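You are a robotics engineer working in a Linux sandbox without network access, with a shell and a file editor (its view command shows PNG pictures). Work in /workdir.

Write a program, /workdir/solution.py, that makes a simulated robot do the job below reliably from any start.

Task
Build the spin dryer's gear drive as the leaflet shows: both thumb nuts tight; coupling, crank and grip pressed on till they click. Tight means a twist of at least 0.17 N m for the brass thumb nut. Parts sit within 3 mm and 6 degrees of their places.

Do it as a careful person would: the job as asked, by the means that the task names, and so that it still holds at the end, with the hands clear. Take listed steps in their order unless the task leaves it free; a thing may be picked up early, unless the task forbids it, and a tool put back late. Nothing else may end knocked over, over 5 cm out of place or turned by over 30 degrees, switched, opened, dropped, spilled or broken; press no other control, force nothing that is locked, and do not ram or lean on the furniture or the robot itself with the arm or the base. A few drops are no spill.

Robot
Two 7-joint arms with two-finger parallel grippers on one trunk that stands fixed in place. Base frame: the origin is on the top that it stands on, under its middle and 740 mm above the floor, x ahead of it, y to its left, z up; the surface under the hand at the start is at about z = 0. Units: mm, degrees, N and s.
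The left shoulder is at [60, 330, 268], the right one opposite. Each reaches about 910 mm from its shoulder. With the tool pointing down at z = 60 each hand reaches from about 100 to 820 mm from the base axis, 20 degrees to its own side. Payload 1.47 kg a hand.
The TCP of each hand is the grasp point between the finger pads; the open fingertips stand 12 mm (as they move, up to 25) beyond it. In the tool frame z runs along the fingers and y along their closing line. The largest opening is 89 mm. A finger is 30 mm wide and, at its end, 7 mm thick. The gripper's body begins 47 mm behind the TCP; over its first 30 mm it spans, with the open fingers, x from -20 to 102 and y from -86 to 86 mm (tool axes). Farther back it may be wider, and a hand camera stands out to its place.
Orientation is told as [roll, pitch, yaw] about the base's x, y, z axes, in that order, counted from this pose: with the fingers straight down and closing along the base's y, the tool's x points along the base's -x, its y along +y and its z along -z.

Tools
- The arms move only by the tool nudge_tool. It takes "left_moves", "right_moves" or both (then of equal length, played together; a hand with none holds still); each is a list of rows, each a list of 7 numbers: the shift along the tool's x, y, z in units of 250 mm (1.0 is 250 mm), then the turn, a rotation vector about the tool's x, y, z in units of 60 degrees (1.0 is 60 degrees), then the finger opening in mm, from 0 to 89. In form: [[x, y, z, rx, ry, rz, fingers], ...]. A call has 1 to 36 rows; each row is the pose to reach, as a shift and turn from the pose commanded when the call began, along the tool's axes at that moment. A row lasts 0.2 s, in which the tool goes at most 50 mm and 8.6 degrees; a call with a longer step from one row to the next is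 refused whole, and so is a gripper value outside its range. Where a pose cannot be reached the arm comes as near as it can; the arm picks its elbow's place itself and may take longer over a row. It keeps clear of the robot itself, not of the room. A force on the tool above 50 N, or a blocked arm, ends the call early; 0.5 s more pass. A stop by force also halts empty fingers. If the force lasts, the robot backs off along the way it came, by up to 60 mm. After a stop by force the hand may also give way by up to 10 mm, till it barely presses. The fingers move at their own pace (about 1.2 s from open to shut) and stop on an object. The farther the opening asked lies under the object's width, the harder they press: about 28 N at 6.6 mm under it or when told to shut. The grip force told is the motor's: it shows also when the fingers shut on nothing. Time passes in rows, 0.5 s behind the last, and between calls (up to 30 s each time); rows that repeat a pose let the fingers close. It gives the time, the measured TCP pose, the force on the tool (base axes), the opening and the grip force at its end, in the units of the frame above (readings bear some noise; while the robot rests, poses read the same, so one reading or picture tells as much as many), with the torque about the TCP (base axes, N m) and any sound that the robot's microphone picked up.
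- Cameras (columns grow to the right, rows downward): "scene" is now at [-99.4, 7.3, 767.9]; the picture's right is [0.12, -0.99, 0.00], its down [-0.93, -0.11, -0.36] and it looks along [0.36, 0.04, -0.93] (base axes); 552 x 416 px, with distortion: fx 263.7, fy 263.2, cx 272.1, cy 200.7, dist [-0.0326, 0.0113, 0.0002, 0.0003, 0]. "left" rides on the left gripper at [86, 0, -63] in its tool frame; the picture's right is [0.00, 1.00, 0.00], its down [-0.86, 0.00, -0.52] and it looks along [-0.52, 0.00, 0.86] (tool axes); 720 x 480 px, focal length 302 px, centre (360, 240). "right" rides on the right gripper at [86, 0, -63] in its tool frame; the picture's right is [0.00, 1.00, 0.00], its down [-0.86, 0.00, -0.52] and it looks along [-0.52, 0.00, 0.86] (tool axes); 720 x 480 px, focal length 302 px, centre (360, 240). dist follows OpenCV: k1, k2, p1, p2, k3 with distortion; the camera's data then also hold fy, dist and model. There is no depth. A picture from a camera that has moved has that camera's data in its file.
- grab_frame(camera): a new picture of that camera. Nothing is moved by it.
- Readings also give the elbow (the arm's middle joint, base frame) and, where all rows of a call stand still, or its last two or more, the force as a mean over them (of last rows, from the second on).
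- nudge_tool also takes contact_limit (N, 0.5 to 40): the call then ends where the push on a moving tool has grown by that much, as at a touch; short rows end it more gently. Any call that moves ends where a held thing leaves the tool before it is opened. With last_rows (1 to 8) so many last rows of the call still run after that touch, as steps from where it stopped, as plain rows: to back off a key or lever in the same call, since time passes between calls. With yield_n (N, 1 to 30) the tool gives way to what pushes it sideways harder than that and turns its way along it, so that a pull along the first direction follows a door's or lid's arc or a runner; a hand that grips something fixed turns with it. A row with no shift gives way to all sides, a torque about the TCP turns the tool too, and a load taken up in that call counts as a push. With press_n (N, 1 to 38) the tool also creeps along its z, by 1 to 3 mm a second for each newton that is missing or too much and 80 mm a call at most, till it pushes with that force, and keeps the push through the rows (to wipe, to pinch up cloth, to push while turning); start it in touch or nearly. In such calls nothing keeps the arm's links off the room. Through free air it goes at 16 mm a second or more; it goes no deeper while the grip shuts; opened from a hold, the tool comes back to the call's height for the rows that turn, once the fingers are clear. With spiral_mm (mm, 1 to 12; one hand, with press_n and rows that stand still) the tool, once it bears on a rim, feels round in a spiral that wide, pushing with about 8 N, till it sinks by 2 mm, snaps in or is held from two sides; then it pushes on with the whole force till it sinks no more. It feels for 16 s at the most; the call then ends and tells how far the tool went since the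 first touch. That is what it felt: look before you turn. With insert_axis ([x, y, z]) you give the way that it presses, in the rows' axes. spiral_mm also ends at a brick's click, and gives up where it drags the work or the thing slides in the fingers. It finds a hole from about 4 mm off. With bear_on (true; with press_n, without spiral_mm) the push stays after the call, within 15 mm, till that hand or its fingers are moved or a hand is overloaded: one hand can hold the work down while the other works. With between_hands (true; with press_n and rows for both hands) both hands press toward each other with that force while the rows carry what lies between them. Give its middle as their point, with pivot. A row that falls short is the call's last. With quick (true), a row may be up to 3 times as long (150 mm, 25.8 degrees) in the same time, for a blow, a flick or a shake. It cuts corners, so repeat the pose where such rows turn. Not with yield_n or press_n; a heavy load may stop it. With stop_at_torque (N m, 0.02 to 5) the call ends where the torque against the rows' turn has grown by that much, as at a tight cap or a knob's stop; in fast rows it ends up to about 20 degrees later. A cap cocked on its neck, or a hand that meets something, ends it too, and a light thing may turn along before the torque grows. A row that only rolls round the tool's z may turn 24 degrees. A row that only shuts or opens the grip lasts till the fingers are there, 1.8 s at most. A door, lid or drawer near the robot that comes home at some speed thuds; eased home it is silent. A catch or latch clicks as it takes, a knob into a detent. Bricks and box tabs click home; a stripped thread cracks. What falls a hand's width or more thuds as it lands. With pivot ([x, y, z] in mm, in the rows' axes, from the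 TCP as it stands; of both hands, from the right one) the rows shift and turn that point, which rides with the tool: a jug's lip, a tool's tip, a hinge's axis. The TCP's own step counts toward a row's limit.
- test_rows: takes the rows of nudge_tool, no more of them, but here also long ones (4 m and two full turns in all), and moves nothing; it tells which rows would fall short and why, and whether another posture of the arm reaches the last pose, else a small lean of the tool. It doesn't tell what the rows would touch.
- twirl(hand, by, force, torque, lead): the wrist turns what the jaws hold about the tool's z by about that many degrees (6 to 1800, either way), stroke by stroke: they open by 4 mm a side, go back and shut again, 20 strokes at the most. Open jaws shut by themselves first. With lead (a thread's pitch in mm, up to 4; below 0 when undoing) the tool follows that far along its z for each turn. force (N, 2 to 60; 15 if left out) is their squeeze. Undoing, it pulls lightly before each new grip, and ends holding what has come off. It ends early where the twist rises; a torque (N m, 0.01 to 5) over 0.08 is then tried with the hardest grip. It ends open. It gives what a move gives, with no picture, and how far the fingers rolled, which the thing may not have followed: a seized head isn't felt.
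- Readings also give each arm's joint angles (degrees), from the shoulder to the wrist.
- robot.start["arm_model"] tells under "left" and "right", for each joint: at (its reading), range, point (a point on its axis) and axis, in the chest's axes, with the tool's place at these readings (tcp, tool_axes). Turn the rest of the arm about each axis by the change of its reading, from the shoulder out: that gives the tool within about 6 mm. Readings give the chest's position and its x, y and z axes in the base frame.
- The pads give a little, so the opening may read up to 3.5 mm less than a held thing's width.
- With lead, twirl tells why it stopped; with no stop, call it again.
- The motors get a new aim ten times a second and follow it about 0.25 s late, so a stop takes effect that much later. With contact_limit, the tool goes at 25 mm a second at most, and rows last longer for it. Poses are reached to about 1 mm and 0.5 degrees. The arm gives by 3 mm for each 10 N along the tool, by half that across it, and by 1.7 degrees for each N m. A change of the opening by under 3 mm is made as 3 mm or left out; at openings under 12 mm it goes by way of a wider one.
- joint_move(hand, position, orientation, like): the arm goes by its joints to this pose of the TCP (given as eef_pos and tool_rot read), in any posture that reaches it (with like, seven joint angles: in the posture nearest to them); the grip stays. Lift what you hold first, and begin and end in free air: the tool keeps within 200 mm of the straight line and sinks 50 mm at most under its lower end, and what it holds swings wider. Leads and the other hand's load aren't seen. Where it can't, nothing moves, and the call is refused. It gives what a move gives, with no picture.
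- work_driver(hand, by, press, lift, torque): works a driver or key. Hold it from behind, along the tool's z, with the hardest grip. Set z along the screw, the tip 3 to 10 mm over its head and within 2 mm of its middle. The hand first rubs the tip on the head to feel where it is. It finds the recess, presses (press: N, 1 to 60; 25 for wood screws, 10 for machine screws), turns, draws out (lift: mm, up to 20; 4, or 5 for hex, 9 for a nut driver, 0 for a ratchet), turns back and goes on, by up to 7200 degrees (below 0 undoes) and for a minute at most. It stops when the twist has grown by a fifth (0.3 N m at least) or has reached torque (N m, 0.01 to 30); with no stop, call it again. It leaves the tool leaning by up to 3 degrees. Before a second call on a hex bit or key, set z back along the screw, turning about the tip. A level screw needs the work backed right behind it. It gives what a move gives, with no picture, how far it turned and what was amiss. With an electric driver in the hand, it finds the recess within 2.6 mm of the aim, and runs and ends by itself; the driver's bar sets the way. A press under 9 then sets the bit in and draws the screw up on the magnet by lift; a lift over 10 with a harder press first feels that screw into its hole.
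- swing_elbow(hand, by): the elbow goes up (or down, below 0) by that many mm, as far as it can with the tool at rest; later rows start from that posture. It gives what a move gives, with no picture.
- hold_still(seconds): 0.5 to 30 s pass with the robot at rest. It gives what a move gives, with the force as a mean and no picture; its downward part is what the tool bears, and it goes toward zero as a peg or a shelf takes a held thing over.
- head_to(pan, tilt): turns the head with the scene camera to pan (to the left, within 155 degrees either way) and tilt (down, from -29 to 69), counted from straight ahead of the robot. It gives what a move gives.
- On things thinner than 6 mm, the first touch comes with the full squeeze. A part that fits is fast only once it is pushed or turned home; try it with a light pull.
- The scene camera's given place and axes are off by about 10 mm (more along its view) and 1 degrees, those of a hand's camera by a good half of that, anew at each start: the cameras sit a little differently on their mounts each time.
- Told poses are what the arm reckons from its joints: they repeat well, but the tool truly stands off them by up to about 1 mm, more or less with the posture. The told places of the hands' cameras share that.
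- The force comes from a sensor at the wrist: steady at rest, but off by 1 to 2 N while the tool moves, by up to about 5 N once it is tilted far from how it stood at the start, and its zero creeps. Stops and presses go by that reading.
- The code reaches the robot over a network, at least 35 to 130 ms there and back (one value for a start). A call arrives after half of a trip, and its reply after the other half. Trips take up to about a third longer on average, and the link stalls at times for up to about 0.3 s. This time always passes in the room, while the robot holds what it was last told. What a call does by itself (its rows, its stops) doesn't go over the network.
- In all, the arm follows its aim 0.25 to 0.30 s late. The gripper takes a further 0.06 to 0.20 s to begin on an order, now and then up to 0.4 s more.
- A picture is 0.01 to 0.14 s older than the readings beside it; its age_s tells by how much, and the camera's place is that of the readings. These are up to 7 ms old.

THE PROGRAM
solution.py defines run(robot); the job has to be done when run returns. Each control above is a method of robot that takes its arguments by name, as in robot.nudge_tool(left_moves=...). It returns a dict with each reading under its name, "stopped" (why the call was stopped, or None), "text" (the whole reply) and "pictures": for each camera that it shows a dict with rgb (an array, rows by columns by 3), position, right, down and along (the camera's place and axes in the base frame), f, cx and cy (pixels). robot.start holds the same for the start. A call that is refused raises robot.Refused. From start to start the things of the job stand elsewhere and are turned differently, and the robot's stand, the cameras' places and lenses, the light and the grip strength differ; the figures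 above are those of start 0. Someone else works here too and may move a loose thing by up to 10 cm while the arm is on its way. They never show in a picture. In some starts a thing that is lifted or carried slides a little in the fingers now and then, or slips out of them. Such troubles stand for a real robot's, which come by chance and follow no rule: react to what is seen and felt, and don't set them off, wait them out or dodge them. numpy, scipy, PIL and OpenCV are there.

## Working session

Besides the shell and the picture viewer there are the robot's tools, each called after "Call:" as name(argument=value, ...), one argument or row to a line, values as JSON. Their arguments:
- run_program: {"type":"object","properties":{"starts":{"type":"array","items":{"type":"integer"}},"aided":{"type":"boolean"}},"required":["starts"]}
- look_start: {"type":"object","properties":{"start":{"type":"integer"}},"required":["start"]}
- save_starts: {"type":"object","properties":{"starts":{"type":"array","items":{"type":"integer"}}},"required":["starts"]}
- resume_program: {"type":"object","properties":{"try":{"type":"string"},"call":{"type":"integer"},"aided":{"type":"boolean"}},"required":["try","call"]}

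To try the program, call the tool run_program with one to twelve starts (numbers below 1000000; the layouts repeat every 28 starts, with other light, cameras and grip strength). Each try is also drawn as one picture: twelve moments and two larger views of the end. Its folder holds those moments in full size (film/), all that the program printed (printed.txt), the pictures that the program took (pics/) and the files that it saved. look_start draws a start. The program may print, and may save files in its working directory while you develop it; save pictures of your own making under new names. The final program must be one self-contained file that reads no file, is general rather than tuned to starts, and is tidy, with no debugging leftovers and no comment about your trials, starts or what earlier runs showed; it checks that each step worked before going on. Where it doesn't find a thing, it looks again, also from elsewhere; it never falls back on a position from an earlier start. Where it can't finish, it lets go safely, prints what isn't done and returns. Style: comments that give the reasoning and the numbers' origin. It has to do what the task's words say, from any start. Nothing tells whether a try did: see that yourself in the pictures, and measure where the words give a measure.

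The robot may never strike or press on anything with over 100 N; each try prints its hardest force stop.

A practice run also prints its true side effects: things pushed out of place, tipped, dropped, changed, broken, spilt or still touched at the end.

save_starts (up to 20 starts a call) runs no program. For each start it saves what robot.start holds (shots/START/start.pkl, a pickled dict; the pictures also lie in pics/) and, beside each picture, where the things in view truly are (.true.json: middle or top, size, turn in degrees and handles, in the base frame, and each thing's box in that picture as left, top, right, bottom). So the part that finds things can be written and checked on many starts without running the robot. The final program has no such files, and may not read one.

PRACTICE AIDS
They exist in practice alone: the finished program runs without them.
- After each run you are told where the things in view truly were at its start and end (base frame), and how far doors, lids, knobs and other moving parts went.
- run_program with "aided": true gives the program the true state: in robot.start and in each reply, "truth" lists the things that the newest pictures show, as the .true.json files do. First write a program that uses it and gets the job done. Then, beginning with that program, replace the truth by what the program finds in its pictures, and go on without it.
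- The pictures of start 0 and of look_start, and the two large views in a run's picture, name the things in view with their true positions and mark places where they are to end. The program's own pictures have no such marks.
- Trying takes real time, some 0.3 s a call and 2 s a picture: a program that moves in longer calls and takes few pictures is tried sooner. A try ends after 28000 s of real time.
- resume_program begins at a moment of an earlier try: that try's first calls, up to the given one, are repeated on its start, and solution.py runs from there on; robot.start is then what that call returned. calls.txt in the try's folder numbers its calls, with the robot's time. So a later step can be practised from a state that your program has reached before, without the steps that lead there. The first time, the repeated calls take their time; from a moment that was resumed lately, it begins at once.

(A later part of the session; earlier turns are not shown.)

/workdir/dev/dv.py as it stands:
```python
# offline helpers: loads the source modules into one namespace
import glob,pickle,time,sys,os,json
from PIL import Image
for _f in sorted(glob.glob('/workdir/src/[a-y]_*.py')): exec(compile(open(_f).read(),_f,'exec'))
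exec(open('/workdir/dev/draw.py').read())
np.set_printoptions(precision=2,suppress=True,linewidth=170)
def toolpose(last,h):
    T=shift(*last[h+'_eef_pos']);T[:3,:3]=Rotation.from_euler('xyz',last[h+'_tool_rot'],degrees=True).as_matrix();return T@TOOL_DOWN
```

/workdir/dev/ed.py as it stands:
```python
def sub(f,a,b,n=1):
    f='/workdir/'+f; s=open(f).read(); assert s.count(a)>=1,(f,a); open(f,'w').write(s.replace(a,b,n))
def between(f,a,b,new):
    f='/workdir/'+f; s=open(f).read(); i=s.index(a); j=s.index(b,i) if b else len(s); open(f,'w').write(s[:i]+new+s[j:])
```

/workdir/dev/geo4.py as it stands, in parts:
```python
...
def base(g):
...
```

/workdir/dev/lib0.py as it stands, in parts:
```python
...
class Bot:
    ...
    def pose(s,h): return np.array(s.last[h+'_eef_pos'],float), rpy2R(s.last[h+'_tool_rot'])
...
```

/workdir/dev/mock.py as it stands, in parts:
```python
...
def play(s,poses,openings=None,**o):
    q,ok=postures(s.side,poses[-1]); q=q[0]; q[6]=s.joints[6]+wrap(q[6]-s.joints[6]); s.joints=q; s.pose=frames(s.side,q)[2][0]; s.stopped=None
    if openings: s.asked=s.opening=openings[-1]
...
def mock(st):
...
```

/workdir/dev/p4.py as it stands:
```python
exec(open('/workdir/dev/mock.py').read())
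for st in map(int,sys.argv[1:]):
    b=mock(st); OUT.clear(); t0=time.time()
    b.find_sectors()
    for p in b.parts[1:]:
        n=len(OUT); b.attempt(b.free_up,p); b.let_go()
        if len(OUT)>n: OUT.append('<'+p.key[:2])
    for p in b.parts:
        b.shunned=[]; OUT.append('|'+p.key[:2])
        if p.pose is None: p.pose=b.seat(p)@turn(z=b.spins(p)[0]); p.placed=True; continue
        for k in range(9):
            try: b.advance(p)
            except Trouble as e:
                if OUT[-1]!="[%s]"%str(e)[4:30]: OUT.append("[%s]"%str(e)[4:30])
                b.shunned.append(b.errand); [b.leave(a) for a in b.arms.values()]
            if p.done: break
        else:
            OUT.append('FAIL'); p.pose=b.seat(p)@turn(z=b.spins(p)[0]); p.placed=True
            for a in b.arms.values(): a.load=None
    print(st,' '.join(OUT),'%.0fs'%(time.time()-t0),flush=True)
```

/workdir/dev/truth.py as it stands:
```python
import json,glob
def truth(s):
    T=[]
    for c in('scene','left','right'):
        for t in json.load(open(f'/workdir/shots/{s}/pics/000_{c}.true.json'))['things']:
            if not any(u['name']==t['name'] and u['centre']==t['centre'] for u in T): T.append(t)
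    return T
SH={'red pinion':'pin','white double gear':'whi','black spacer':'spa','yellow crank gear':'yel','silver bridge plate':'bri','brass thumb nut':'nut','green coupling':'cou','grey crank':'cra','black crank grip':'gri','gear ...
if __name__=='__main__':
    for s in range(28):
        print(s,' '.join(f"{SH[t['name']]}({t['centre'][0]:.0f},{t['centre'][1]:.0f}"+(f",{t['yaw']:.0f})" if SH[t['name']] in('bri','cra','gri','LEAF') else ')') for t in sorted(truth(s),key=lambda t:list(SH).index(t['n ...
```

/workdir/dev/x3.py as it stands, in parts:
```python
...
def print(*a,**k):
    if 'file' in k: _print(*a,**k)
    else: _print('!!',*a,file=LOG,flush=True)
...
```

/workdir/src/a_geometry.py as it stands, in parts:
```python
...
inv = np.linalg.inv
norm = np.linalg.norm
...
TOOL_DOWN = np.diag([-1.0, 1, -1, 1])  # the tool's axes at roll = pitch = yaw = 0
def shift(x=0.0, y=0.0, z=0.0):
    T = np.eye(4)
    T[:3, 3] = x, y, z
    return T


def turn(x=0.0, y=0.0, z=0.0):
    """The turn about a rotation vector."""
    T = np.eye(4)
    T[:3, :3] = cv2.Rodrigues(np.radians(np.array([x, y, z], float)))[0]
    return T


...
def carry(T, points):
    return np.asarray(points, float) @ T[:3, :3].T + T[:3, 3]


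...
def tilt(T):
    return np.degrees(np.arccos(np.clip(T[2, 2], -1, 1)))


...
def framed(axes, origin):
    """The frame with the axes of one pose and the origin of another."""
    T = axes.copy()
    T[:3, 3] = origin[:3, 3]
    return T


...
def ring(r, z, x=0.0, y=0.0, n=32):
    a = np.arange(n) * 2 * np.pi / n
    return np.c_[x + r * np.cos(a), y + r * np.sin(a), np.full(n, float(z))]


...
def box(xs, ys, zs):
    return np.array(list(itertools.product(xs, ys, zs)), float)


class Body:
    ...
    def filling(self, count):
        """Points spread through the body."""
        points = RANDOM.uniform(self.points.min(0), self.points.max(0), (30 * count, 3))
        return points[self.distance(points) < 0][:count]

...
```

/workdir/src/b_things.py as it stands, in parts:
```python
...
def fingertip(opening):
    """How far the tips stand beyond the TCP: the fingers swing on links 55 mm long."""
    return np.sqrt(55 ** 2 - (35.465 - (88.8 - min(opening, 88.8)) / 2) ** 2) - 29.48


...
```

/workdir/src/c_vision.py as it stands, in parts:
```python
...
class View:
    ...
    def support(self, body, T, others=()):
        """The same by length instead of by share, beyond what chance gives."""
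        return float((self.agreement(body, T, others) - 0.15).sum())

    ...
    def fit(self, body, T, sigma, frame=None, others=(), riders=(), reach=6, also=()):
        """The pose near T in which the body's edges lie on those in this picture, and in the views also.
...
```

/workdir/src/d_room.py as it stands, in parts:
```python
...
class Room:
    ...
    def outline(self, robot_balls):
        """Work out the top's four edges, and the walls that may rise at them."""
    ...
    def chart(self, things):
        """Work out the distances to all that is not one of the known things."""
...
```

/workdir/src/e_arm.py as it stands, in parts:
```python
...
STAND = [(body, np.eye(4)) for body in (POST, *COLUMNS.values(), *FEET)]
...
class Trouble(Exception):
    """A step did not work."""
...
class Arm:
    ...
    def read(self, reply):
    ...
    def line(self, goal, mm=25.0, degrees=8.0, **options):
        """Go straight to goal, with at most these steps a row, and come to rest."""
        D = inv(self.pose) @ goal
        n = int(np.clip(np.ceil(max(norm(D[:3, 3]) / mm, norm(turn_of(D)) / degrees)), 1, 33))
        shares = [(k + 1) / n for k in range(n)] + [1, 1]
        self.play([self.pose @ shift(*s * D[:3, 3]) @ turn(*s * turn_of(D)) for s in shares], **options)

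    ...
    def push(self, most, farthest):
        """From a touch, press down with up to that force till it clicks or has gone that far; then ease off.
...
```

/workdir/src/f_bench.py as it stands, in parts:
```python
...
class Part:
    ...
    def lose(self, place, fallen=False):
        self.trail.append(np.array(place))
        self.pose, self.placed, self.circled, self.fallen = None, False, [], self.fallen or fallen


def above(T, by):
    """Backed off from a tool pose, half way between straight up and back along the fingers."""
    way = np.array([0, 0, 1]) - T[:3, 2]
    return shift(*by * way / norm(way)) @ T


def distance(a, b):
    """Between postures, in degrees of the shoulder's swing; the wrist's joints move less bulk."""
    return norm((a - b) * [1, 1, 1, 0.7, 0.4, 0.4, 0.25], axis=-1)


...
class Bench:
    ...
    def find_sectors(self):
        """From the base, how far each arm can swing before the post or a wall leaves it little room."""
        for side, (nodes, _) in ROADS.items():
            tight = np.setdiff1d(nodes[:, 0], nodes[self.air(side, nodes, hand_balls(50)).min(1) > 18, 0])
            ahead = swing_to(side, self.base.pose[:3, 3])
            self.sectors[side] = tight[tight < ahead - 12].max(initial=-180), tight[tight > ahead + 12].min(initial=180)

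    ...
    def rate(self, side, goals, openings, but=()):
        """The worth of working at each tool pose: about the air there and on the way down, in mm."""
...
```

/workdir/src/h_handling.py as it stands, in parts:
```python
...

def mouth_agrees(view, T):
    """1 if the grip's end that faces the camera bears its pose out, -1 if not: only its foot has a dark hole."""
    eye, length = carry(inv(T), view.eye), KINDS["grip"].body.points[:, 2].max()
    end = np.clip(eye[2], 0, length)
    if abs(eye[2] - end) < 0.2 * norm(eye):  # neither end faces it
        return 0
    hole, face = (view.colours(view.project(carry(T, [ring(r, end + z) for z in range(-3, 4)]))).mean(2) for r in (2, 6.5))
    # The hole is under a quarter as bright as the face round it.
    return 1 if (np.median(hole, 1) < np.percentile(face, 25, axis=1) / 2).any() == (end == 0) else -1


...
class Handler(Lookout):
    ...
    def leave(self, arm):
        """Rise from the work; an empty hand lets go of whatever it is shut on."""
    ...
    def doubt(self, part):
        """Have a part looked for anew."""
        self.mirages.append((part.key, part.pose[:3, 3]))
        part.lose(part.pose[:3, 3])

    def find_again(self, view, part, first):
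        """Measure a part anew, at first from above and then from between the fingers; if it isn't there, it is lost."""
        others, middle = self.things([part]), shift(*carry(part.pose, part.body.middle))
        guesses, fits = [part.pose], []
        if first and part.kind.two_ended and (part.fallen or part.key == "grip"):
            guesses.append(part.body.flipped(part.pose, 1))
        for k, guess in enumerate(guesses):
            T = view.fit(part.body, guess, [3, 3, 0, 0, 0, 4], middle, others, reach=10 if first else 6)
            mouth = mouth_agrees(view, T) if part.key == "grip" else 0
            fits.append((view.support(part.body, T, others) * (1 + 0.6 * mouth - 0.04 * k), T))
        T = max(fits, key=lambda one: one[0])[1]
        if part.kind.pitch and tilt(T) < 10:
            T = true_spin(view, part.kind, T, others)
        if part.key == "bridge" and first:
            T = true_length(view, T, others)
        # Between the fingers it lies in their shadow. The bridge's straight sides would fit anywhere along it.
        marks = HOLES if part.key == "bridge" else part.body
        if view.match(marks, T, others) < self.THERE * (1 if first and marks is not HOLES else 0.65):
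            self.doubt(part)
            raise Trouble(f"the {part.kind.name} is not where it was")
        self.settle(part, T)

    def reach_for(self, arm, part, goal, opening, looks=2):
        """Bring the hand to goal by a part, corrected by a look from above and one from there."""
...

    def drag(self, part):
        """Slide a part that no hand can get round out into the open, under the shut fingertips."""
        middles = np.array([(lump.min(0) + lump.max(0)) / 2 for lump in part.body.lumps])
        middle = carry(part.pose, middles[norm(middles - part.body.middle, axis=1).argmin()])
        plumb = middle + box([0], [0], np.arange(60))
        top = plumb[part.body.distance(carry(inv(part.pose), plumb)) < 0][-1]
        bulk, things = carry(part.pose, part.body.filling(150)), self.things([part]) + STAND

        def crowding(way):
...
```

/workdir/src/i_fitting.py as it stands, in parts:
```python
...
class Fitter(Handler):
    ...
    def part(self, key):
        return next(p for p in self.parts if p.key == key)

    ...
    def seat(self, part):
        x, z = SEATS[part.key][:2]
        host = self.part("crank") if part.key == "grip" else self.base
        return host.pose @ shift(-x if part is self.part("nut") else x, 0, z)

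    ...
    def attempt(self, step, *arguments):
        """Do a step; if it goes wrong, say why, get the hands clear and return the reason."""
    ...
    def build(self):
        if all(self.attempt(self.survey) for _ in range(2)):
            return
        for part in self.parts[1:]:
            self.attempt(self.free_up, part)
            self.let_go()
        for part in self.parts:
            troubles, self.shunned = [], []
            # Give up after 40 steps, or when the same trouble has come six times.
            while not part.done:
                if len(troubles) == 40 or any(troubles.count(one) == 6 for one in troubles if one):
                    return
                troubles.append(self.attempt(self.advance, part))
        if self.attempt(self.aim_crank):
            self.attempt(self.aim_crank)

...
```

```bash
cd /workdir && cat > /tmp/e6.py <<'EOF'
exec(open('dev/ed.py').read())
between('src/h_handling.py','''        guesses, fits = [part.pose], []''','''        T = max(fits, key=lambda one: one[0])[1]''','''        guesses, fits = [part.pose], []
        if first and part.kind.two_ended and (part.fallen or part.key == "grip"):
            guesses.append(part.body.flipped(part.pose, 1))
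        # A sighting from afar can be off by a centimetre, and long sides fit anywhere along their length.
        offsets = [(0, 0, 0), *ring(9, 0, n=8)] if first and part.key != "bridge" else [(0, 0, 0)]
        for (flipped, guess), offset in itertools.product(enumerate(guesses), offsets):
            T = view.fit(part.body, shift(*offset) @ guess, [3, 3, 0, 0, 0, 4], middle, others, reach=10 if first else 6)
            mouth = mouth_agrees(view, T) if part.key == "grip" else 0
            fits.append((view.support(part.body, T, others) * (1 + 0.6 * mouth - 0.04 * flipped), T))
''')
between('src/h_handling.py','''    def drag(self, part):''',None,'''    def ways_out(self, part):
        """The three least crowded ways for a part to slide, each with its crowding."""
        bulk, things = carry(part.pose, part.body.filling(150)), self.things([part]) + STAND

        def crowding(way):
            gaps = np.min([body.distance(carry(inv(T), bulk + way)) for body, T in things], axis=0)
            return np.exp(-np.minimum(gaps, self.room.distance(bulk + way) - 20).clip(-10) / np.array([[3], [15]])).mean(1)

        ways = ring(35, 0, n=24)
        if part.kind.round and abs(tilt(part.pose) - 90) < 5:  # across its axis it would roll away
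            ways = ways[abs(ways @ part.pose[:3, 2]) > 31]
        costs = [crowding(way)[1] + sum(crowding(way * share)[0] for share in (0.25, 0.5, 0.75, 1)) for way in ways]
        return [(ways[k], costs[k]) for k in np.argsort(costs)[:3]]

    def drag(self, part):
        """Slide a part that no hand can get round out into the open, under the shut fingertips."""
        ways = self.ways_out(part)
        for top in touch_points(part):
            goals = touches(top + [0, 0, 4])
            choices = [(min(worth, 10) / cost * -T[2, 2], side, T, way) for way, cost in ways for side in self.arms
                       for T, worth in zip(goals, np.minimum(*(self.rate(side, shift(*end) @ shift(z=-4) @ goals, 0, [part])
                                                               for end in (0 * way, way))))]
            merit, side, goal, way = max(choices, key=lambda choice: choice[0])
            if merit > 0:
                break
        else:
            self.shunned.clear()
            self.doubt(part)
            raise Trouble(f"no hand can get at the {part.kind.name}")
        arm = self.arms[side]
        self.reach_for(arm, part, shift(z=4) @ goal, 0, looks=1)
        arm.line(shift(z=-14) @ arm.pose, mm=1.5, contact_limit=2)
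        # The fingertips hold better on a part than the part does on the top, where it slides at a third of the push.
        arm.play([shift(*way * share) @ arm.pose for share in np.linspace(0, 1, 12)], press_n=3)
        part.lose(top + way, fallen=True)
        self.leave(arm)
''')
sub('src/h_handling.py','''def mouth_agrees(''','''def touch_points(part):
    """Points on top of a part: over its middle, and round that where it is as high."""
    middles = np.array([(lump.min(0) + lump.max(0)) / 2 for lump in part.body.lumps])
    middle = carry(part.pose, middles[norm(middles - part.body.middle, axis=1).argmin()])
    plumbs = [middle + offset + box([0], [0], np.arange(60)) for offset in [(0, 0, 0), *ring(8, 0, n=6)]]
    tops = [top for plumb in plumbs for top in plumb[part.body.distance(carry(inv(part.pose), plumb)) < 0][-1:]]
    return [top for top in tops if top[2] >= tops[0][2] - 1]


def touches(point):
    """Tool poses in which the shut fingertips touch a point from above; a leaning hand does so with its lower edge."""
    poses, tips = [], box((-12, 12), (-3.5, 3.5), [fingertip(0) - 4])
    for a, lean, roll in itertools.product(range(0, 360, 20), (0, 20, 35), (0, 90, 180, 270)):
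        T = turn(z=a) @ turn(y=lean) @ turn(z=roll) @ TOOL_DOWN
        corners = carry(T, tips)
        poses.append(shift(*point + [0, 0, 4] - corners[corners[:, 2] < corners[:, 2].min() + 1].mean(0)) @ T)
    return poses


def mouth_agrees(''')
sub('src/h_handling.py','''            goals = touches(top + [0, 0, 4])
''','''            goals = touches(top)
''')
sub('src/h_handling.py','shift(*end) @ shift(z=-4) @ goals','shift(*end) @ goals')
sub('src/h_handling.py','''        self.reach_for(arm, part, shift(z=4) @ goal, 0, looks=1)
        arm.line(shift(z=-14) @ arm.pose, mm=1.5, contact_limit=2)''','''        self.reach_for(arm, part, above(goal, 14), 0, looks=1)
        arm.line(above(arm.pose, -20), mm=1.5, contact_limit=2)''')
sub('src/i_fitting.py','''                troubles.append(self.attempt(self.advance, part))
''','''                troubles.append(self.attempt(self.advance, part))
            part.pose = framed(part.pose, self.seat(part))
''')
EOF
python3 /tmp/e6.py; cat dev/p7.py; cat > dev/p8.py <<'EOF'
exec(open('/workdir/dev/mock.py').read())
for st in map(int,sys.argv[1:]):
  for at in ((-68,15.7),(-68,-15.7),(65,10),(65,-3)):
    b=mock(st); b.room.outline(b.first_balls); b.chart(); b.find_sectors(); OUT.clear()
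    for p in b.parts[:6]: p.pose=b.seat(p); p.placed=p.done=True
    n=b.parts[6]; n.pose=b.base.pose@shift(*at,9.5); n.fallen=True; t0=time.time()
    b.attempt(b.advance,n); print(st,at,OUT,None if n.pose is None else (inv(b.base.pose)@n.pose)[:2,3].round(),'%.0fs'%(time.time()-t0))
EOF
export OMP_NUM_THREADS=1; (timeout 500 python3 dev/p8.py 7 & timeout 500 python3 dev/p8.py 4; wait)
```

```text
# every kind in every rest: does the plan end in a mount?
exec(open('/workdir/dev/mock.py').read())
st=int(sys.argv[1]); b=mock(st); b.find_sectors(); rng=np.random.default_rng(st)
for a in b.arms.values(): a.opening=50
for p in b.parts:
    if p.pose is None: p.pose=b.seat(p)@turn(z=b.spins(p)[0]); p.placed=True; continue
    home=carry(p.pose,p.body.middle); extra={'nut':[38],'crank':[103,-103,30]}.get(p.key,[])
    rests=p.kind.rests[1:]+[shift(z=-carry(turn(x=a),p.body.points)[:,2].min())@turn(x=a) for a in extra]
    if p.key=='bridge': home=b.spots(p,['left','right'])[0][:3,3]
    for R in rests:
        T=turn(z=rng.uniform(0,360))@R; p.pose=shift(*(home-carry(T,p.body.middle))[:2])@T; p.placed=p.done=False; p.fallen=True; p.stations=[]; OUT.clear(); b.shunned=[]
        for k in range(10):
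            try: b.advance(p)
            except Trouble as e: OUT.append("[%s]"%str(e)[4:30]); b.shunned.append(b.errand); [b.leave(a) for a in b.arms.values()]
            except Exception as e: OUT.append(repr(e)[:30]); break
            if p.done: break
        for a in b.arms.values(): a.load=None
        print(st,p.key,'%.0f'%tilt(R),*OUT,'' if p.done else 'FAIL',flush=True)
    p.pose=b.seat(p)@turn(z=b.spins(p)[0]); p.placed=True
4 (-68, 15.7) ['DRAGl[42. -9.]'] [-63.  58.] 11s
no hand can get at the brass thumb nut
4 (-68, -15.7) [] None 18s
no hand can get at the brass thumb nut
4 (65, 10) [] None 21s
no hand can get at the brass thumb nut
4 (65, -3) [] None 20s
no hand can get at the brass thumb nut
7 (-68, 15.7) [] None 19s
no hand can get at the brass thumb nut
7 (-68, -15.7) [] None 20s
no hand can get at the brass thumb nut
7 (65, 10) [] None 17s
no hand can get at the brass thumb nut
7 (65, -3) [] None 18s
```

```bash
cd /workdir && cat > /tmp/p9.py <<'EOF'
exec(open('/workdir/dev/mock.py').read())
st=7;at=(-68,15.7)
b=mock(st); b.room.outline(b.first_balls); b.chart(); b.find_sectors(); OUT.clear()
for p in b.parts[:6]: p.pose=b.seat(p); p.placed=p.done=True
n=b.parts[6]; n.pose=b.base.pose@shift(*at,9.5); n.fallen=True
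ways=b.ways_out(n); print([((w@b.base.pose[:3,:3]).round(),round(c,2)) for w,c in ways])
for top in touch_points(n):
    g=touches(top); w=b.rate('right',g,0,[n]); w2=[np.minimum(w,b.rate('right',shift(*x)@g,0,[n])).max().round(1) for x,_ in ways]
    print(carry(inv(b.base.pose),top).round(),w.max().round(1),w2)
EOF
python3 /tmp/p9.py
```

```text
[(array([ 2., 35.,  0.]), np.float64(0.94)), (array([-7., 34.,  0.]), np.float64(0.97)), (array([11., 33.,  0.]), np.float64(0.97))]
[-68.  16.  22.] -20.4 [np.float64(-20.4), np.float64(-20.4), np.float64(-20.4)]
[-67.  24.  22.] -3.7 [np.float64(-3.7), np.float64(-3.7), np.float64(-3.7)]
[-75.  20.  22.] -12.0 [np.float64(-12.0), np.float64(-12.0), np.float64(-12.0)]
[-75.  12.  22.] -28.7 [np.float64(-28.7), np.float64(-28.7), np.float64(-28.7)]
[-69.   8.  22.] -20.6 [np.float64(-20.6), np.float64(-20.6), np.float64(-20.6)]
[-61.  11.  22.] -20.4 [np.float64(-20.4), np.float64(-20.4), np.float64(-20.4)]
[-61.  19.  22.] -20.4 [np.float64(-20.4), np.float64(-20.4), np.float64(-20.4)]
```

```bash
cd /workdir && cat > /tmp/e7.py <<'EOF'
exec(open('dev/ed.py').read())
sub('src/h_handling.py','''def touch_points(part):
    """Points on top of a part: over its middle, and round that where it is as high."""''','''def touch_points(part, way):
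    """Points on top of a part: over its middle, and 10 mm along that way if it is as high there."""''')
sub('src/h_handling.py','for offset in [(0, 0, 0), *ring(8, 0, n=6)]]','for offset in (0, 10 * way / norm(way))]')
sub('src/h_handling.py','touch_points(part):\n            goals','touch_points(part, ways[0][0]):\n            goals')
sub('src/h_handling.py','(0, 20, 35), (0, 90, 180, 270)','(0, 20, 35, 50), (0, 90, 180, 270)')
EOF
python3 /tmp/e7.py; export OMP_NUM_THREADS=1; (timeout 500 python3 dev/p8.py 7 & timeout 500 python3 dev/p8.py 4; wait) | grep -v "^no hand"
```

```text
7 (-68, 15.7) ['DRAGr[45.  0.]'] [-65.  61.] 12s
7 (-68, -15.7) ['DRAGl[-45.   0.]'] [-71. -61.] 13s
7 (65, 10) ['DRAGr[43. 12.]'] [56. 54.] 13s
7 (65, -3) [] None 12s
4 (-68, 15.7) [] None 12s
4 (-68, -15.7) [] None 13s
4 (65, 10) [] None 14s
4 (65, -3) [] None 13s
```

```bash
cd /workdir && ls src dev runs | head -150 && wc -l src/*.py && cat dev/p4.sh dev/build.sh
```

```text
dev:
bases.pkl
build.sh
cal0.pkl
cal1.pkl
crop.py
draw.py
dv.py
e_head.py
ed.py
ex1.py
ex2.py
ex3.py
ex4.py
ex5.py
fv.py
g1.py
g10.py
g11.py
g12.py
g13.py
g14.py
g16.py
g2.py
g3.py
g4.py
g5.py
g6.py
g7.py
g8.py
g9.py
geo1.py
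geo2.py
geo3.py
geo4.py
geo5.py
geo6.py
hull.pkl
k1.py
k2.py
kin0.py
lib0.py
m.py
m2.py
m3.py
m4.py
m5.py
m6.py
m7.py
m8.py
m9.py
mock.py
mont.py
mont0.png
mont1.png
mont2.png
p1.py
p10.py
p2.py
p3.py
p4.py
p4.sh
p5.py
p6.py
p7.py
p8.py
p9.py
pics.py
r1.py
r2.py
r3.py
r4.py
replay.py
resume.txt
s1.py
s2.py
s3.py
seg.sh
t1.py
t2.py
t3.py
t4.py
t5.py
t6.py
t7.py
tr.sh
truth.py
v.png
v2.png
v3.png
vis0.py
vw.py
w.png
w2.png
x1.py
x2.py
x3.py
x4.py
x5.py
x_common.py
x_room0.py

runs:
025_start10
025_start11
025_start12
025_start4
025_start5
025_start7
025_start8
025_start9
026_start10
027_start9
028_start10
028_start13
028_start16
028_start24
028_start5
028_start7
028_start8
028_start9
029_start10
030_start14
030_start15
031_start13
031_start16
031_start17
031_start18
031_start19
031_start20
031_start21
031_start24
032_start10
033_start10
034_start20
034_start22
034_start23
034_start25
034_start26
034_start27
035_start0
035_start1
035_start19
035_start2
035_start25
035_start26
035_start3
035_start4
036_start1
036_start11
   135 src/a_geometry.py
   147 src/b_things.py
   159 src/c_vision.py
   266 src/d_room.py
   224 src/e_arm.py
   266 src/f_bench.py
   236 src/g_search.py
   344 src/h_handling.py
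   424 src/i_fitting.py
     8 src/y_run.py
  2209 total
#!/bin/bash
cd /workdir; export OMP_NUM_THREADS=1 OPENBLAS_NUM_THREADS=1
echo "$@" | tr ' ' '\n' | xargs -P2 -n1 timeout 200 python dev/p4.py 2>&1 | sort -n | tail -30 | cut -c1-330
#!/bin/bash
# usage: build.sh [dev files...]
cd /workdir; cat src/[a-y]_*.py "$@" > solution.py; python -c "import ast;ast.parse(open('/workdir/solution.py').read())"
```

```bash
cd /workdir && cat src/a_geometry.py src/b_things.py src/c_vision.py
```

```text
import itertools
import re

import cv2
import numpy as np
from scipy.ndimage import map_coordinates, uniform_filter
from scipy.sparse import csr_matrix
from scipy.sparse.csgraph import dijkstra
from scipy.spatial import ConvexHull, KDTree
from scipy.spatial.transform import Rotation

# ---------------------------------------------------------------------------------------------
# Poses: 4 x 4 matrices, in mm and degrees
# ---------------------------------------------------------------------------------------------

inv = np.linalg.inv
norm = np.linalg.norm
RANDOM = np.random.default_rng(0)
TOOL_DOWN = np.diag([-1.0, 1, -1, 1])  # the tool's axes at roll = pitch = yaw = 0


def shift(x=0.0, y=0.0, z=0.0):
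    T = np.eye(4)
    T[:3, 3] = x, y, z
    return T


def turn(x=0.0, y=0.0, z=0.0):
    """The turn about a rotation vector."""
    T = np.eye(4)
    T[:3, :3] = cv2.Rodrigues(np.radians(np.array([x, y, z], float)))[0]
    return T


def turn_of(T):
    return Rotation.from_matrix(T[:3, :3]).as_rotvec(degrees=True)


def carry(T, points):
    return np.asarray(points, float) @ T[:3, :3].T + T[:3, 3]


def heading(v):
    return np.degrees(np.arctan2(v[1], v[0]))


def tilt(T):
    return np.degrees(np.arccos(np.clip(T[2, 2], -1, 1)))


def wrap(angle, period=360.0):
    return (angle + period / 2) % period - period / 2


def framed(axes, origin):
    """The frame with the axes of one pose and the origin of another."""
    T = axes.copy()
    T[:3, 3] = origin[:3, 3]
    return T


# ---------------------------------------------------------------------------------------------
# Bodies: convex solids and sharp rims, used both to match pictures and to keep clear of things
# ---------------------------------------------------------------------------------------------

def ring(r, z, x=0.0, y=0.0, n=32):
    a = np.arange(n) * 2 * np.pi / n
    return np.c_[x + r * np.cos(a), y + r * np.sin(a), np.full(n, float(z))]


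def lathe(profile, x=0.0, y=0.0, n=32):
    return np.vstack([ring(r, z, x, y, n) for r, z in profile])


def drum(r, z0, z1, x=0.0, y=0.0, n=32):
    return lathe([(r, z0), (r, z1)], x, y, n)


def box(xs, ys, zs):
    return np.array(list(itertools.product(xs, ys, zs)), float)


class Body:
    """solids show their outline, rims are closed lines, and cores only hide and obstruct.

    A matt body shows no edges against itself.
    """

    def __init__(self, solids=(), rims=(), cores=(), matt=False):
        self.solids, self.rims, self.matt = list(solids), list(rims), matt
        self.lumps = lumps = self.solids + list(cores)
        planes = [np.unique(ConvexHull(v).equations.round(4), axis=0) for v in lumps]
        self.first = np.cumsum([0] + [len(p) for p in planes[:-1]])
        self.planes = np.vstack(planes).astype(np.float32)
        self.points = np.vstack(lumps + self.rims)
        self.middle = (self.points.min(0) + self.points.max(0)) / 2
        self.radius = norm(self.points - self.middle, axis=1).max()

    def heights(self, points):
        return self.planes[:, :3] @ points.T.astype(np.float32) + self.planes[:, 3:]

    def distance(self, points):
        """A lower bound of each point's distance, below 0 inside."""
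        far = norm(points - self.middle, axis=1) - self.radius
        near = far < 100
        if near.any():
            far[near] = np.maximum.reduceat(self.heights(points[near]), self.first).min(0)
        return far

    def filling(self, count):
        """Points spread through the body."""
        points = RANDOM.uniform(self.points.min(0), self.points.max(0), (30 * count, 3))
        return points[self.distance(points) < 0][:count]

    def flipped(self, T, axis):
        """The pose T, turned by half about one of the body's own axes through its middle."""
        return T @ shift(*self.middle) @ turn(*180 * np.eye(3)[axis]) @ shift(*-self.middle)

    def hides(self, eye, points, swell):
        """Which lines of sight pass through the body, made thicker by swell."""
        at_eye = self.heights(eye[None]) - np.float32(swell)
        at_end = self.heights(points) - np.float32(swell)
        with np.errstate(divide="ignore", invalid="ignore"):
            t = at_eye / (at_eye - at_end)
        enter = np.maximum.reduceat(np.where(at_eye > 0, np.where(at_end > 0, 2, t), 0), self.first)
        leave = np.minimum.reduceat(np.where(at_end > 0, t, 1), self.first)
        return (enter < leave).any(0)


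def gap(body, T, things):
    """About the least distance from a body to any of these (body, pose)."""
    points = carry(T, np.vstack([body.points, body.filling(200)]))
    return min((min(other.distance(carry(inv(U), points)).min(), body.distance(carry(inv(T) @ U, other.points)).min())
                for other, U in things), default=np.inf)


# ---------------------------------------------------------------------------------------------
# The things. Sizes were measured in close pictures; a part's origin is the middle of its foot
# and its z is its axis as mounted.
# ---------------------------------------------------------------------------------------------

def teeth(n, z, phase=0.0):
    """The outline of a gear of module 1.5, with a tooth on x when phase is 0."""
    a = (np.arange(n)[:, None] + phase + [-0.3, -0.22, -0.08, 0.08, 0.22, 0.3]) * 2 * np.pi / n
    r = 0.75 * n + np.array([-1.9, 0, 1.5, 1.5, 0, -1.9])
    return np.c_[(r * np.cos(a)).ravel(), (r * np.sin(a)).ravel(), np.full(6 * n, float(z))]


def hexagon(r, z):
    return carry(turn(z=30), ring(r, z, n=6))


def oblong(x, y, z):
    return np.array([[-x, -y, z], [x, -y, z], [x, y, z], [-x, y, z]], float)


PLATE_TOP, PILLAR_TOP, STUD_TOP, STUD_X = 10.0, 44.6, 63.0, 88.0
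PIN_X = {"yellow": -29.95, "white": 6.55, "pinion": 39.9}
PIN_TOP = {"yellow": 40.0, "white": 44.4, "pinion": 35.9}
PINS = Body(solids=[lathe([(2.82, 10), (2.82, PIN_TOP[k] - 1), (1.8, PIN_TOP[k])], PIN_X[k], 0, 16) for k in PIN_X])
FITTINGS = Body(
    solids=[lathe([(3.63, 10), (3.63, 12.4), (2.2, 13.2)], x, y, 16)
            for x in (-70, 70) for y in (-29.1, 29.1)]
    + PINS.solids
    + [drum(7.9, PLATE_TOP, PILLAR_TOP, x) for x in (-STUD_X, STUD_X)]
    + [lathe([(2.9, PILLAR_TOP), (2.9, STUD_TOP - 1), (1.9, STUD_TOP)], x, 0, 16)
       for x in (-STUD_X, STUD_X)],
    cores=[box((-104.3, 104.3), (-39.26, 39.26), (0, PLATE_TOP))])
# The plate's bevelled rim shows as a double line: good for finding the base, not for measuring it.
BASE = Body(FITTINGS.solids, [oblong(104.3, 39.26, PLATE_TOP)], FITTINGS.lumps[-1:])

REST = Body(cores=[box((x - 7, x + 7), (-27, 27), (0, 14)) for x in (-60, 60)] + [box((-60, 60), (-5, 5), (0, 8))])


class Kind:
    """What is known of one kind of part.

    tint: the ranges of its colour against the top (see tints).
    tilts: the turns about its x in which it can come to rest, the usual one first.
    hold: its width between the pads, the lowest that the fingers may go on it, and its top there.
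    spare_holds: more such, each with its x, that only serve to carry it.
    rights: the tilt from which it safely tips upright, well under that at which it would balance on its rim.
    pitch: the turn from one of its teeth to the next.
    mark: the piece of it that a later part has to mate with, and that piece's pitch.
    """

    def __init__(self, name, body, tint, tilts, hold=None, pitch=0, mark=None, round=True, spare_holds=(), rights=0):
        self.name, self.body, self.tint, self.hold, self.spare_holds = name, body, tint, hold, spare_holds
        self.pitch, self.mark, self.round, self.rights = pitch, mark, round, rights
        # Without teeth, dogs and flats, it looks the same however it is turned on its pin.
        self.plain = Body(solids=[lump for lump in body.solids if len(lump) > 32], cores=body.lumps)
        self.two_ended = 180 in tilts  # whether it is easily taken to be the other way up
        self.rests = [shift(z=-carry(turn(x=a), body.points)[:, 2].min()) @ turn(x=a) for a in tilts]


# The yellow gear's tip. Like the crank's hole, it has a flat towards x.
HEX = Body(solids=[np.vstack([hexagon(5.75, 52), hexagon(5.75, 60.4), hexagon(4.3, 62)])],
           rims=[hexagon(5.75, 60.4), hexagon(4.3, 62)])
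PLANK = box((-103, 103), (-16, 16), (0, 7))
HOLES = Body(rims=[ring(r, z, x) for r, x in ((3.2, -STUD_X), (7.1, PIN_X["yellow"]), (5.05, PIN_X["pinion"]), (3.2, STUD_X))
                   for z in (0, 7)], cores=[PLANK])  # the bridge's
CRANK_ARM = 61.0
BLACK = (-9, -0.45), (-0.02, 0.45), (-0.08, 0.08)
PALE = (-0.6, 9), (0.13, 0.55), (-0.08, 0.08)
KINDS = {
    "base": Kind("base", BASE, ((-9, 0.2), (-9, -0.2), (-0.2, 0.2)), [0], round=False),
    "pinion": Kind(
        "red pinion",
        Body(solids=[drum(6.3, 8.2, 32.3), drum(4.75, 32.3, 47), lathe([(3.5, 47), (3.5, 55), (2.5, 56)])],
             rims=[teeth(12, 8.2), teeth(12, 0)], cores=[drum(10, 0, 8.2)]),
        ((-9, 9), (0.4, 9), (-9, -0.12)), [0, 98.5], (12.6, 14, 32), 30,
        (Body(rims=[teeth(12, 8.2), teeth(12, 0)], cores=[drum(8, 0, 8.2), drum(6.3, 8.2, 32.3)]), 30),
        spare_holds=[(12.6, 8.2, 32, 0), (20.7, 0, 8.2, 0)], rights=17),
    "white": Kind(
        "white double gear",
        Body(solids=[drum(6.2, 20.5, 32)], rims=[teeth(32, 8.2), teeth(32, 0), teeth(12, 20.5), ring(3.0, 32)],
             cores=[drum(25, 0, 8.2), drum(9, 8.2, 20.5)]),
        PALE, [0, 129], (12.4, 21.5, 32), 11.25, (Body(rims=[teeth(12, 20.5)], cores=[drum(6.2, 20.5, 32)]), 30),
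        spare_holds=[(51, 0, 8.2, 0)], rights=47),
    "spacer": Kind(
        "black spacer", Body(solids=[drum(9, 0, 12.8)], rims=[ring(9, 12.8), ring(3.8, 12.8), ring(3.8, 0)]),
        BLACK, [0, 90], (18, 3, 12.8)),
    "yellow": Kind(
        "yellow crank gear",
        Body(solids=[drum(10, 8, 20.5), drum(6.9, 20.5, 52), *HEX.solids],
             rims=[teeth(36, 8, 0.5), teeth(36, 0, 0.5), *HEX.rims], cores=[drum(28, 0, 8)]),
        ((-9, 9), (0.65, 9), (0.15, 9)), [0, 113.4], (13.8, 30, 52), 10, (HEX, 60),
        spare_holds=[(57, 0, 8, 0)], rights=38),
    "bridge": Kind(
        "silver bridge plate",
        Body(solids=[PLANK], rims=[oblong(103, 16, 7), oblong(103, 16, 0), *HOLES.rims]),
        PALE, [0], (32, -3, 7), round=False, spare_holds=[(32, -3, 7, x) for x in (-55, -22, 22, 55)], rights=50),
    "nut": Kind(
        "brass thumb nut",
        Body(solids=[drum(12.4, 5, 13), drum(6, 0, 5)],
             rims=[ring(12.4, 13), ring(2.9, 13), ring(12.4, 5), ring(6, 0), ring(2.9, 0)]),
        ((-9, 9), (0.6, 9), (0.03, 9)), [0, 90, 180], (24.8, 3, 13)),
    "coupling": Kind(
        "green coupling",
        Body(solids=[drum(10.85, 0, 11.2)]
             + [carry(turn(z=a), box((5.2, 10.4), (-2.15, 2.15), (11.2, 16))) for a in (0, 120, 240)],
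             rims=[ring(4.6, 0)]),
        ((-9, 9), (-0.3, 0.45), (0.17, 9)), [0, 90, 180], (21.7, 3, 11), 120),
    "crank": Kind(
        "grey crank",
        Body(solids=[drum(12, 0, 12.2), drum(8.8, 0, 12.1, 61), box((5, 61), (-6.3, 6.3), (0.4, 10.3)),
                     lathe([(3.95, 12.1), (3.95, 36.5), (3, 37.5)], 61)], rims=[hexagon(5.9, 12.2), hexagon(5.9, 0)]),
        ((-1.4, 9), (0.07, 0.45), (-0.08, 0.08)), [0], (24, 3, 12), round=False,
        spare_holds=[(7.9, 14, 36, CRANK_ARM)]),  # its pin, by which it is stood up
    "grip": Kind(
        "black crank grip",
        Body(solids=[lathe([(10.95, 0), (10.95, 34.8), (7.9, 37.9)])], rims=[ring(4.5, 0)]),
        BLACK, [90, 0, 180], (21.9, 15, 34)),
}
ORDER = ("pinion", "white", "spacer", "yellow", "bridge", "nut", "nut", "coupling", "crank", "grip")  # the leaflet's
CRANK_WEB = (29, 0.4, 10.3)  # x and the two faces of the web between hub and boss
KINDS["bridge"].plain = HOLES  # its bevelled rim shows about a pixel off
KINDS["bridge"].rests.insert(0, shift(z=14))  # on its rest
# On its side the crank lies on hub and boss, whose radii differ by 3.2 mm.
KINDS["crank"].rests[:0] = [shift(z=12) @ turn(y=3) @ turn(x=side) for side in (-90, 90)]


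def fingertip(opening):
    """How far the tips stand beyond the TCP: the fingers swing on links 55 mm long."""
    return np.sqrt(55 ** 2 - (35.465 - (88.8 - min(opening, 88.8)) / 2) ** 2) - 29.48


def fingers(opening):
    """Both fingers in the tool frame: blade, pad and rib, and the knuckles that hide them."""
    def slab(half, corner, ys, end):
        a = np.radians([0, 30, 60, 90])
        side = np.vstack([np.c_[half - corner + corner * np.cos(a), end - corner + corner * np.sin(a)],
                          [half, -54.5]])
        return np.array([[s * x, y, z] for x, z in side for s in (1, -1) for y in ys])

    def both(lumps):
        return [(v + [0, opening / 2, fingertip(opening)]) * [1, s, 1] for v in lumps for s in (1, -1)]

    return Body(solids=both([slab(15.93, 3.91, (2.08, 6.93), 0), slab(14.61, 2.69, (0.08, 2.08), -1.33),
                             box((-7.82, 7.82), (2.08, 13.91), (-54.5, -11.56))]),
                cores=both([box((-18, 18), (-3, 34), (-77.5, -39.5))]), matt=True)


# ---------------------------------------------------------------------------------------------
# Matching bodies to pictures by their edges
# ---------------------------------------------------------------------------------------------

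def told_pose(picture):
    T = shift(*picture["position"])
    T[:3, :3] = Rotation.from_matrix(np.array([picture[k] for k in ("right", "down", "along")]).T).as_matrix()
    return T


class View:
    """One picture, taken from pose."""

    def __init__(self, picture, pose, hiding=()):
        self.rgb = picture["rgb"]
        self.image = cv2.GaussianBlur(self.rgb.astype(np.float32), (0, 0), 0.6)
        self.pose = pose
        self.eye = self.pose[:3, 3]
        self.f = np.array([picture["f"], picture.get("fy", picture["f"])])
        self.centre = np.array([picture["cx"], picture["cy"]]) - 0.5  # pixel middles are whole
        self.dist = picture.get("dist")
        self.size = np.array(self.rgb.shape[1::-1])
        self.hiding = list(hiding)  # (body, pose) of what the hand itself puts into the picture

    def project(self, points):
        C = (points - self.eye) @ self.pose[:3, :3]
        p = C[..., :2] / np.maximum(C[..., 2:], 1.0)
        if self.dist is not None:
            r2 = np.minimum((p * p).sum(-1, keepdims=True), 2.5)
            p = p * (1 + self.dist[0] * r2 + self.dist[1] * r2 ** 2)
        return p * self.f + self.centre

    def shows(self, pixels, border=3):
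        return ((pixels > border) & (pixels < self.size - 1 - border)).all(-1)

    def colours(self, pixels):
        p = pixels.astype(np.float32)
        return cv2.remap(self.image, p[..., 0], p[..., 1], cv2.INTER_LINEAR,
                         borderMode=cv2.BORDER_REPLICATE)

    def contour(self, body, T, others=(), step=2.0):
        """Points on the body's visible edges, about step pixels apart, with their image normals."""
        starts, ends = [], []
        for k, lump in enumerate(body.solids + body.rims):
            if k < len(body.solids):
                flat = self.project(carry(T, lump)).astype(np.float32)
                lump = lump[cv2.convexHull(flat, returnPoints=False)[:, 0]]
            starts.append(lump)
            ends.append(np.roll(lump, -1, 0))
        A, B = np.vstack(starts), np.vstack(ends)
        along = self.project(carry(T, B)) - self.project(carry(T, A))
        length = norm(along, axis=1) + 1e-9
        run = np.r_[0, np.cumsum(np.minimum(length, 1000))]
        at = np.arange(step / 2, run[-1], step)
        k = np.searchsorted(run, at) - 1
        own = A[k] + (B - A)[k] * ((at - run[k]) / np.diff(run)[k])[:, None]
        normals = (along[:, ::-1] * [1, -1] / length[:, None])[k]
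        points = carry(T, own)
        seen = self.shows(self.project(points))
        eye = carry(inv(T), self.eye)
        seen[seen] = ~body.hides(eye, 2 * own[seen] - eye if body.matt else own[seen], -0.12)
        for other, U in self.hiding + list(others):
            back = inv(U)
            seen[seen] = ~other.hides(carry(back, self.eye), carry(back, points[seen]), 0.7)
        return points[seen], normals[seen]

    def edges(self, pixels, normals, reach):
        """The offset of the strongest near edge along each normal, and its strength from 0 to 1."""
        t = np.arange(-reach - 1, reach + 1.01, 0.5)
        line = pixels[:, None] + t[None, :, None] * normals[:, None]
        sideways = normals[:, None, ::-1] * [-1, 1]
        profile = sum(self.colours(line + s * sideways) for s in (-0.8, 0, 0.8)) / 3
        g = norm(profile[:, 2:] - profile[:, :-2], axis=2)
        t = t[2:-2]
        peak = (g[:, 1:-1] >= g[:, :-2]) & (g[:, 1:-1] > g[:, 2:])
        k = np.argmax(peak * g[:, 1:-1] * np.exp(-(t / reach) ** 2), axis=1)
        a, b, c = (g[np.arange(len(g)), k + i] for i in range(3))
        offset = t[k] + 0.25 * (a - c) / np.minimum(a - 2 * b + c, -1e-6)
        return offset, np.where(peak.any(1), np.clip(b / 12, 0, 1), 0)  # 12 grey levels: beyond grain

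    def agreement(self, body, T, others):
        """For points on the body's visible edges, from 0 to 1: how well the picture bears them out."""
        points, normals = self.contour(body, T, others)
        if len(points) < 10:
            return np.zeros(1)
        offset, strength = self.edges(self.project(points), normals, 2.0)
        return strength * np.exp(-(offset / 0.8) ** 2)

    def match(self, body, T, others=()):
        return float(self.agreement(body, T, others).mean())

    def support(self, body, T, others=()):
        """The same by length instead of by share, beyond what chance gives."""
        return float((self.agreement(body, T, others) - 0.15).sum())

    def misfit(self, group, others, width, nudges):
        """For points on the edges of a group: how each small motion moves them, where the picture has them, how clearly."""
        found = [self.contour(b, U, [*others, *group[:k], *group[k + 1:]]) for k, (b, U) in enumerate(group)]
        points, normals = (np.vstack(column) for column in zip(*found))
        if not len(points):
            return np.zeros((0, len(nudges))), [], []
        pixels = self.project(points)
        moves = [((self.project(carry(nudge, points)) - pixels) * normals).sum(1) for nudge in nudges]
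        return np.transpose(moves), *self.edges(pixels, normals, width)

    def fit(self, body, T, sigma, frame=None, others=(), riders=(), reach=6, also=()):
        """The pose near T in which the body's edges lie on those in this picture, and in the views also.

        sigma tells how far it may be shifted and turned along the axes of frame (0: not at all).
        others stand in the way, riders move with it, and reach is the first search width in pixels.
        """
        frame = shift(*T[:3, 3]) if frame is None else frame
        sigma = np.array(sigma, float)
        free = np.nonzero(sigma)[0]
        x = np.zeros(6)

        def motion(x):
            return frame @ shift(*x[:3]) @ turn(*x[3:]) @ inv(frame)

        for width in [w for w in (30, 25, 20, 15, 10, 6, 4, 3, 2, 1.5, 1.5) if w <= reach]:
            now = motion(x)
            group = [(b, now @ U) for b, U in [(body, T), *riders]]
            nudges = [motion(x + 0.01 * np.eye(6)[k]) @ inv(now) for k in free]
            found = [view.misfit(group, others, width, nudges) for view in (self, *also)]
            moves, offset, strength = (np.concatenate(column) for column in zip(*found))
            J = moves / 0.01
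            step = np.zeros(len(free))
            for power in (1, 1, 1, 2, 2, 2):  # edges that don't agree count less and less
                w = strength / (1 + ((offset - J @ step) / (width / 4)) ** 2) ** power
                step = np.linalg.solve(J.T @ (J * w[:, None]) + np.diag(sigma[free] ** -2),
                                       J.T @ (w * offset) - x[free] / sigma[free] ** 2)
            x[free] += step
        return motion(x) @ T

    def outline(self, body, T):
        """The body's convex lumps as polygons in the picture."""
        return [cv2.convexHull(self.project(carry(T, v)).astype(np.float32))[:, 0] for v in body.lumps]

    def cover(self, things):
        """The pixels that these (body, pose) take up."""
        polygons = [p for body, T in things for p in self.outline(body, T)]
        return filled(polygons, self.size) > 0

    def at_height(self, pixel, z):
        """Where a pixel's line of sight passes that height (for the hand cameras: no distortion)."""
        ray = (pixel - self.centre) / self.f @ self.pose[:3, :2].T + self.pose[:3, 2]
        return self.eye + ray * (z - self.eye[2]) / np.minimum(ray[..., 2:], -1e-3)


def filled(polygons, size):
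    mask = np.zeros(size[::-1], np.uint8)
    for p in polygons:
        cv2.fillConvexPoly(mask, np.clip(p * 16, -1e6, 1e6).round().astype(np.int32), 1, shift=4)
    return mask


def disc(width):
    return cv2.getStructuringElement(cv2.MORPH_ELLIPSE, (width, width))
```

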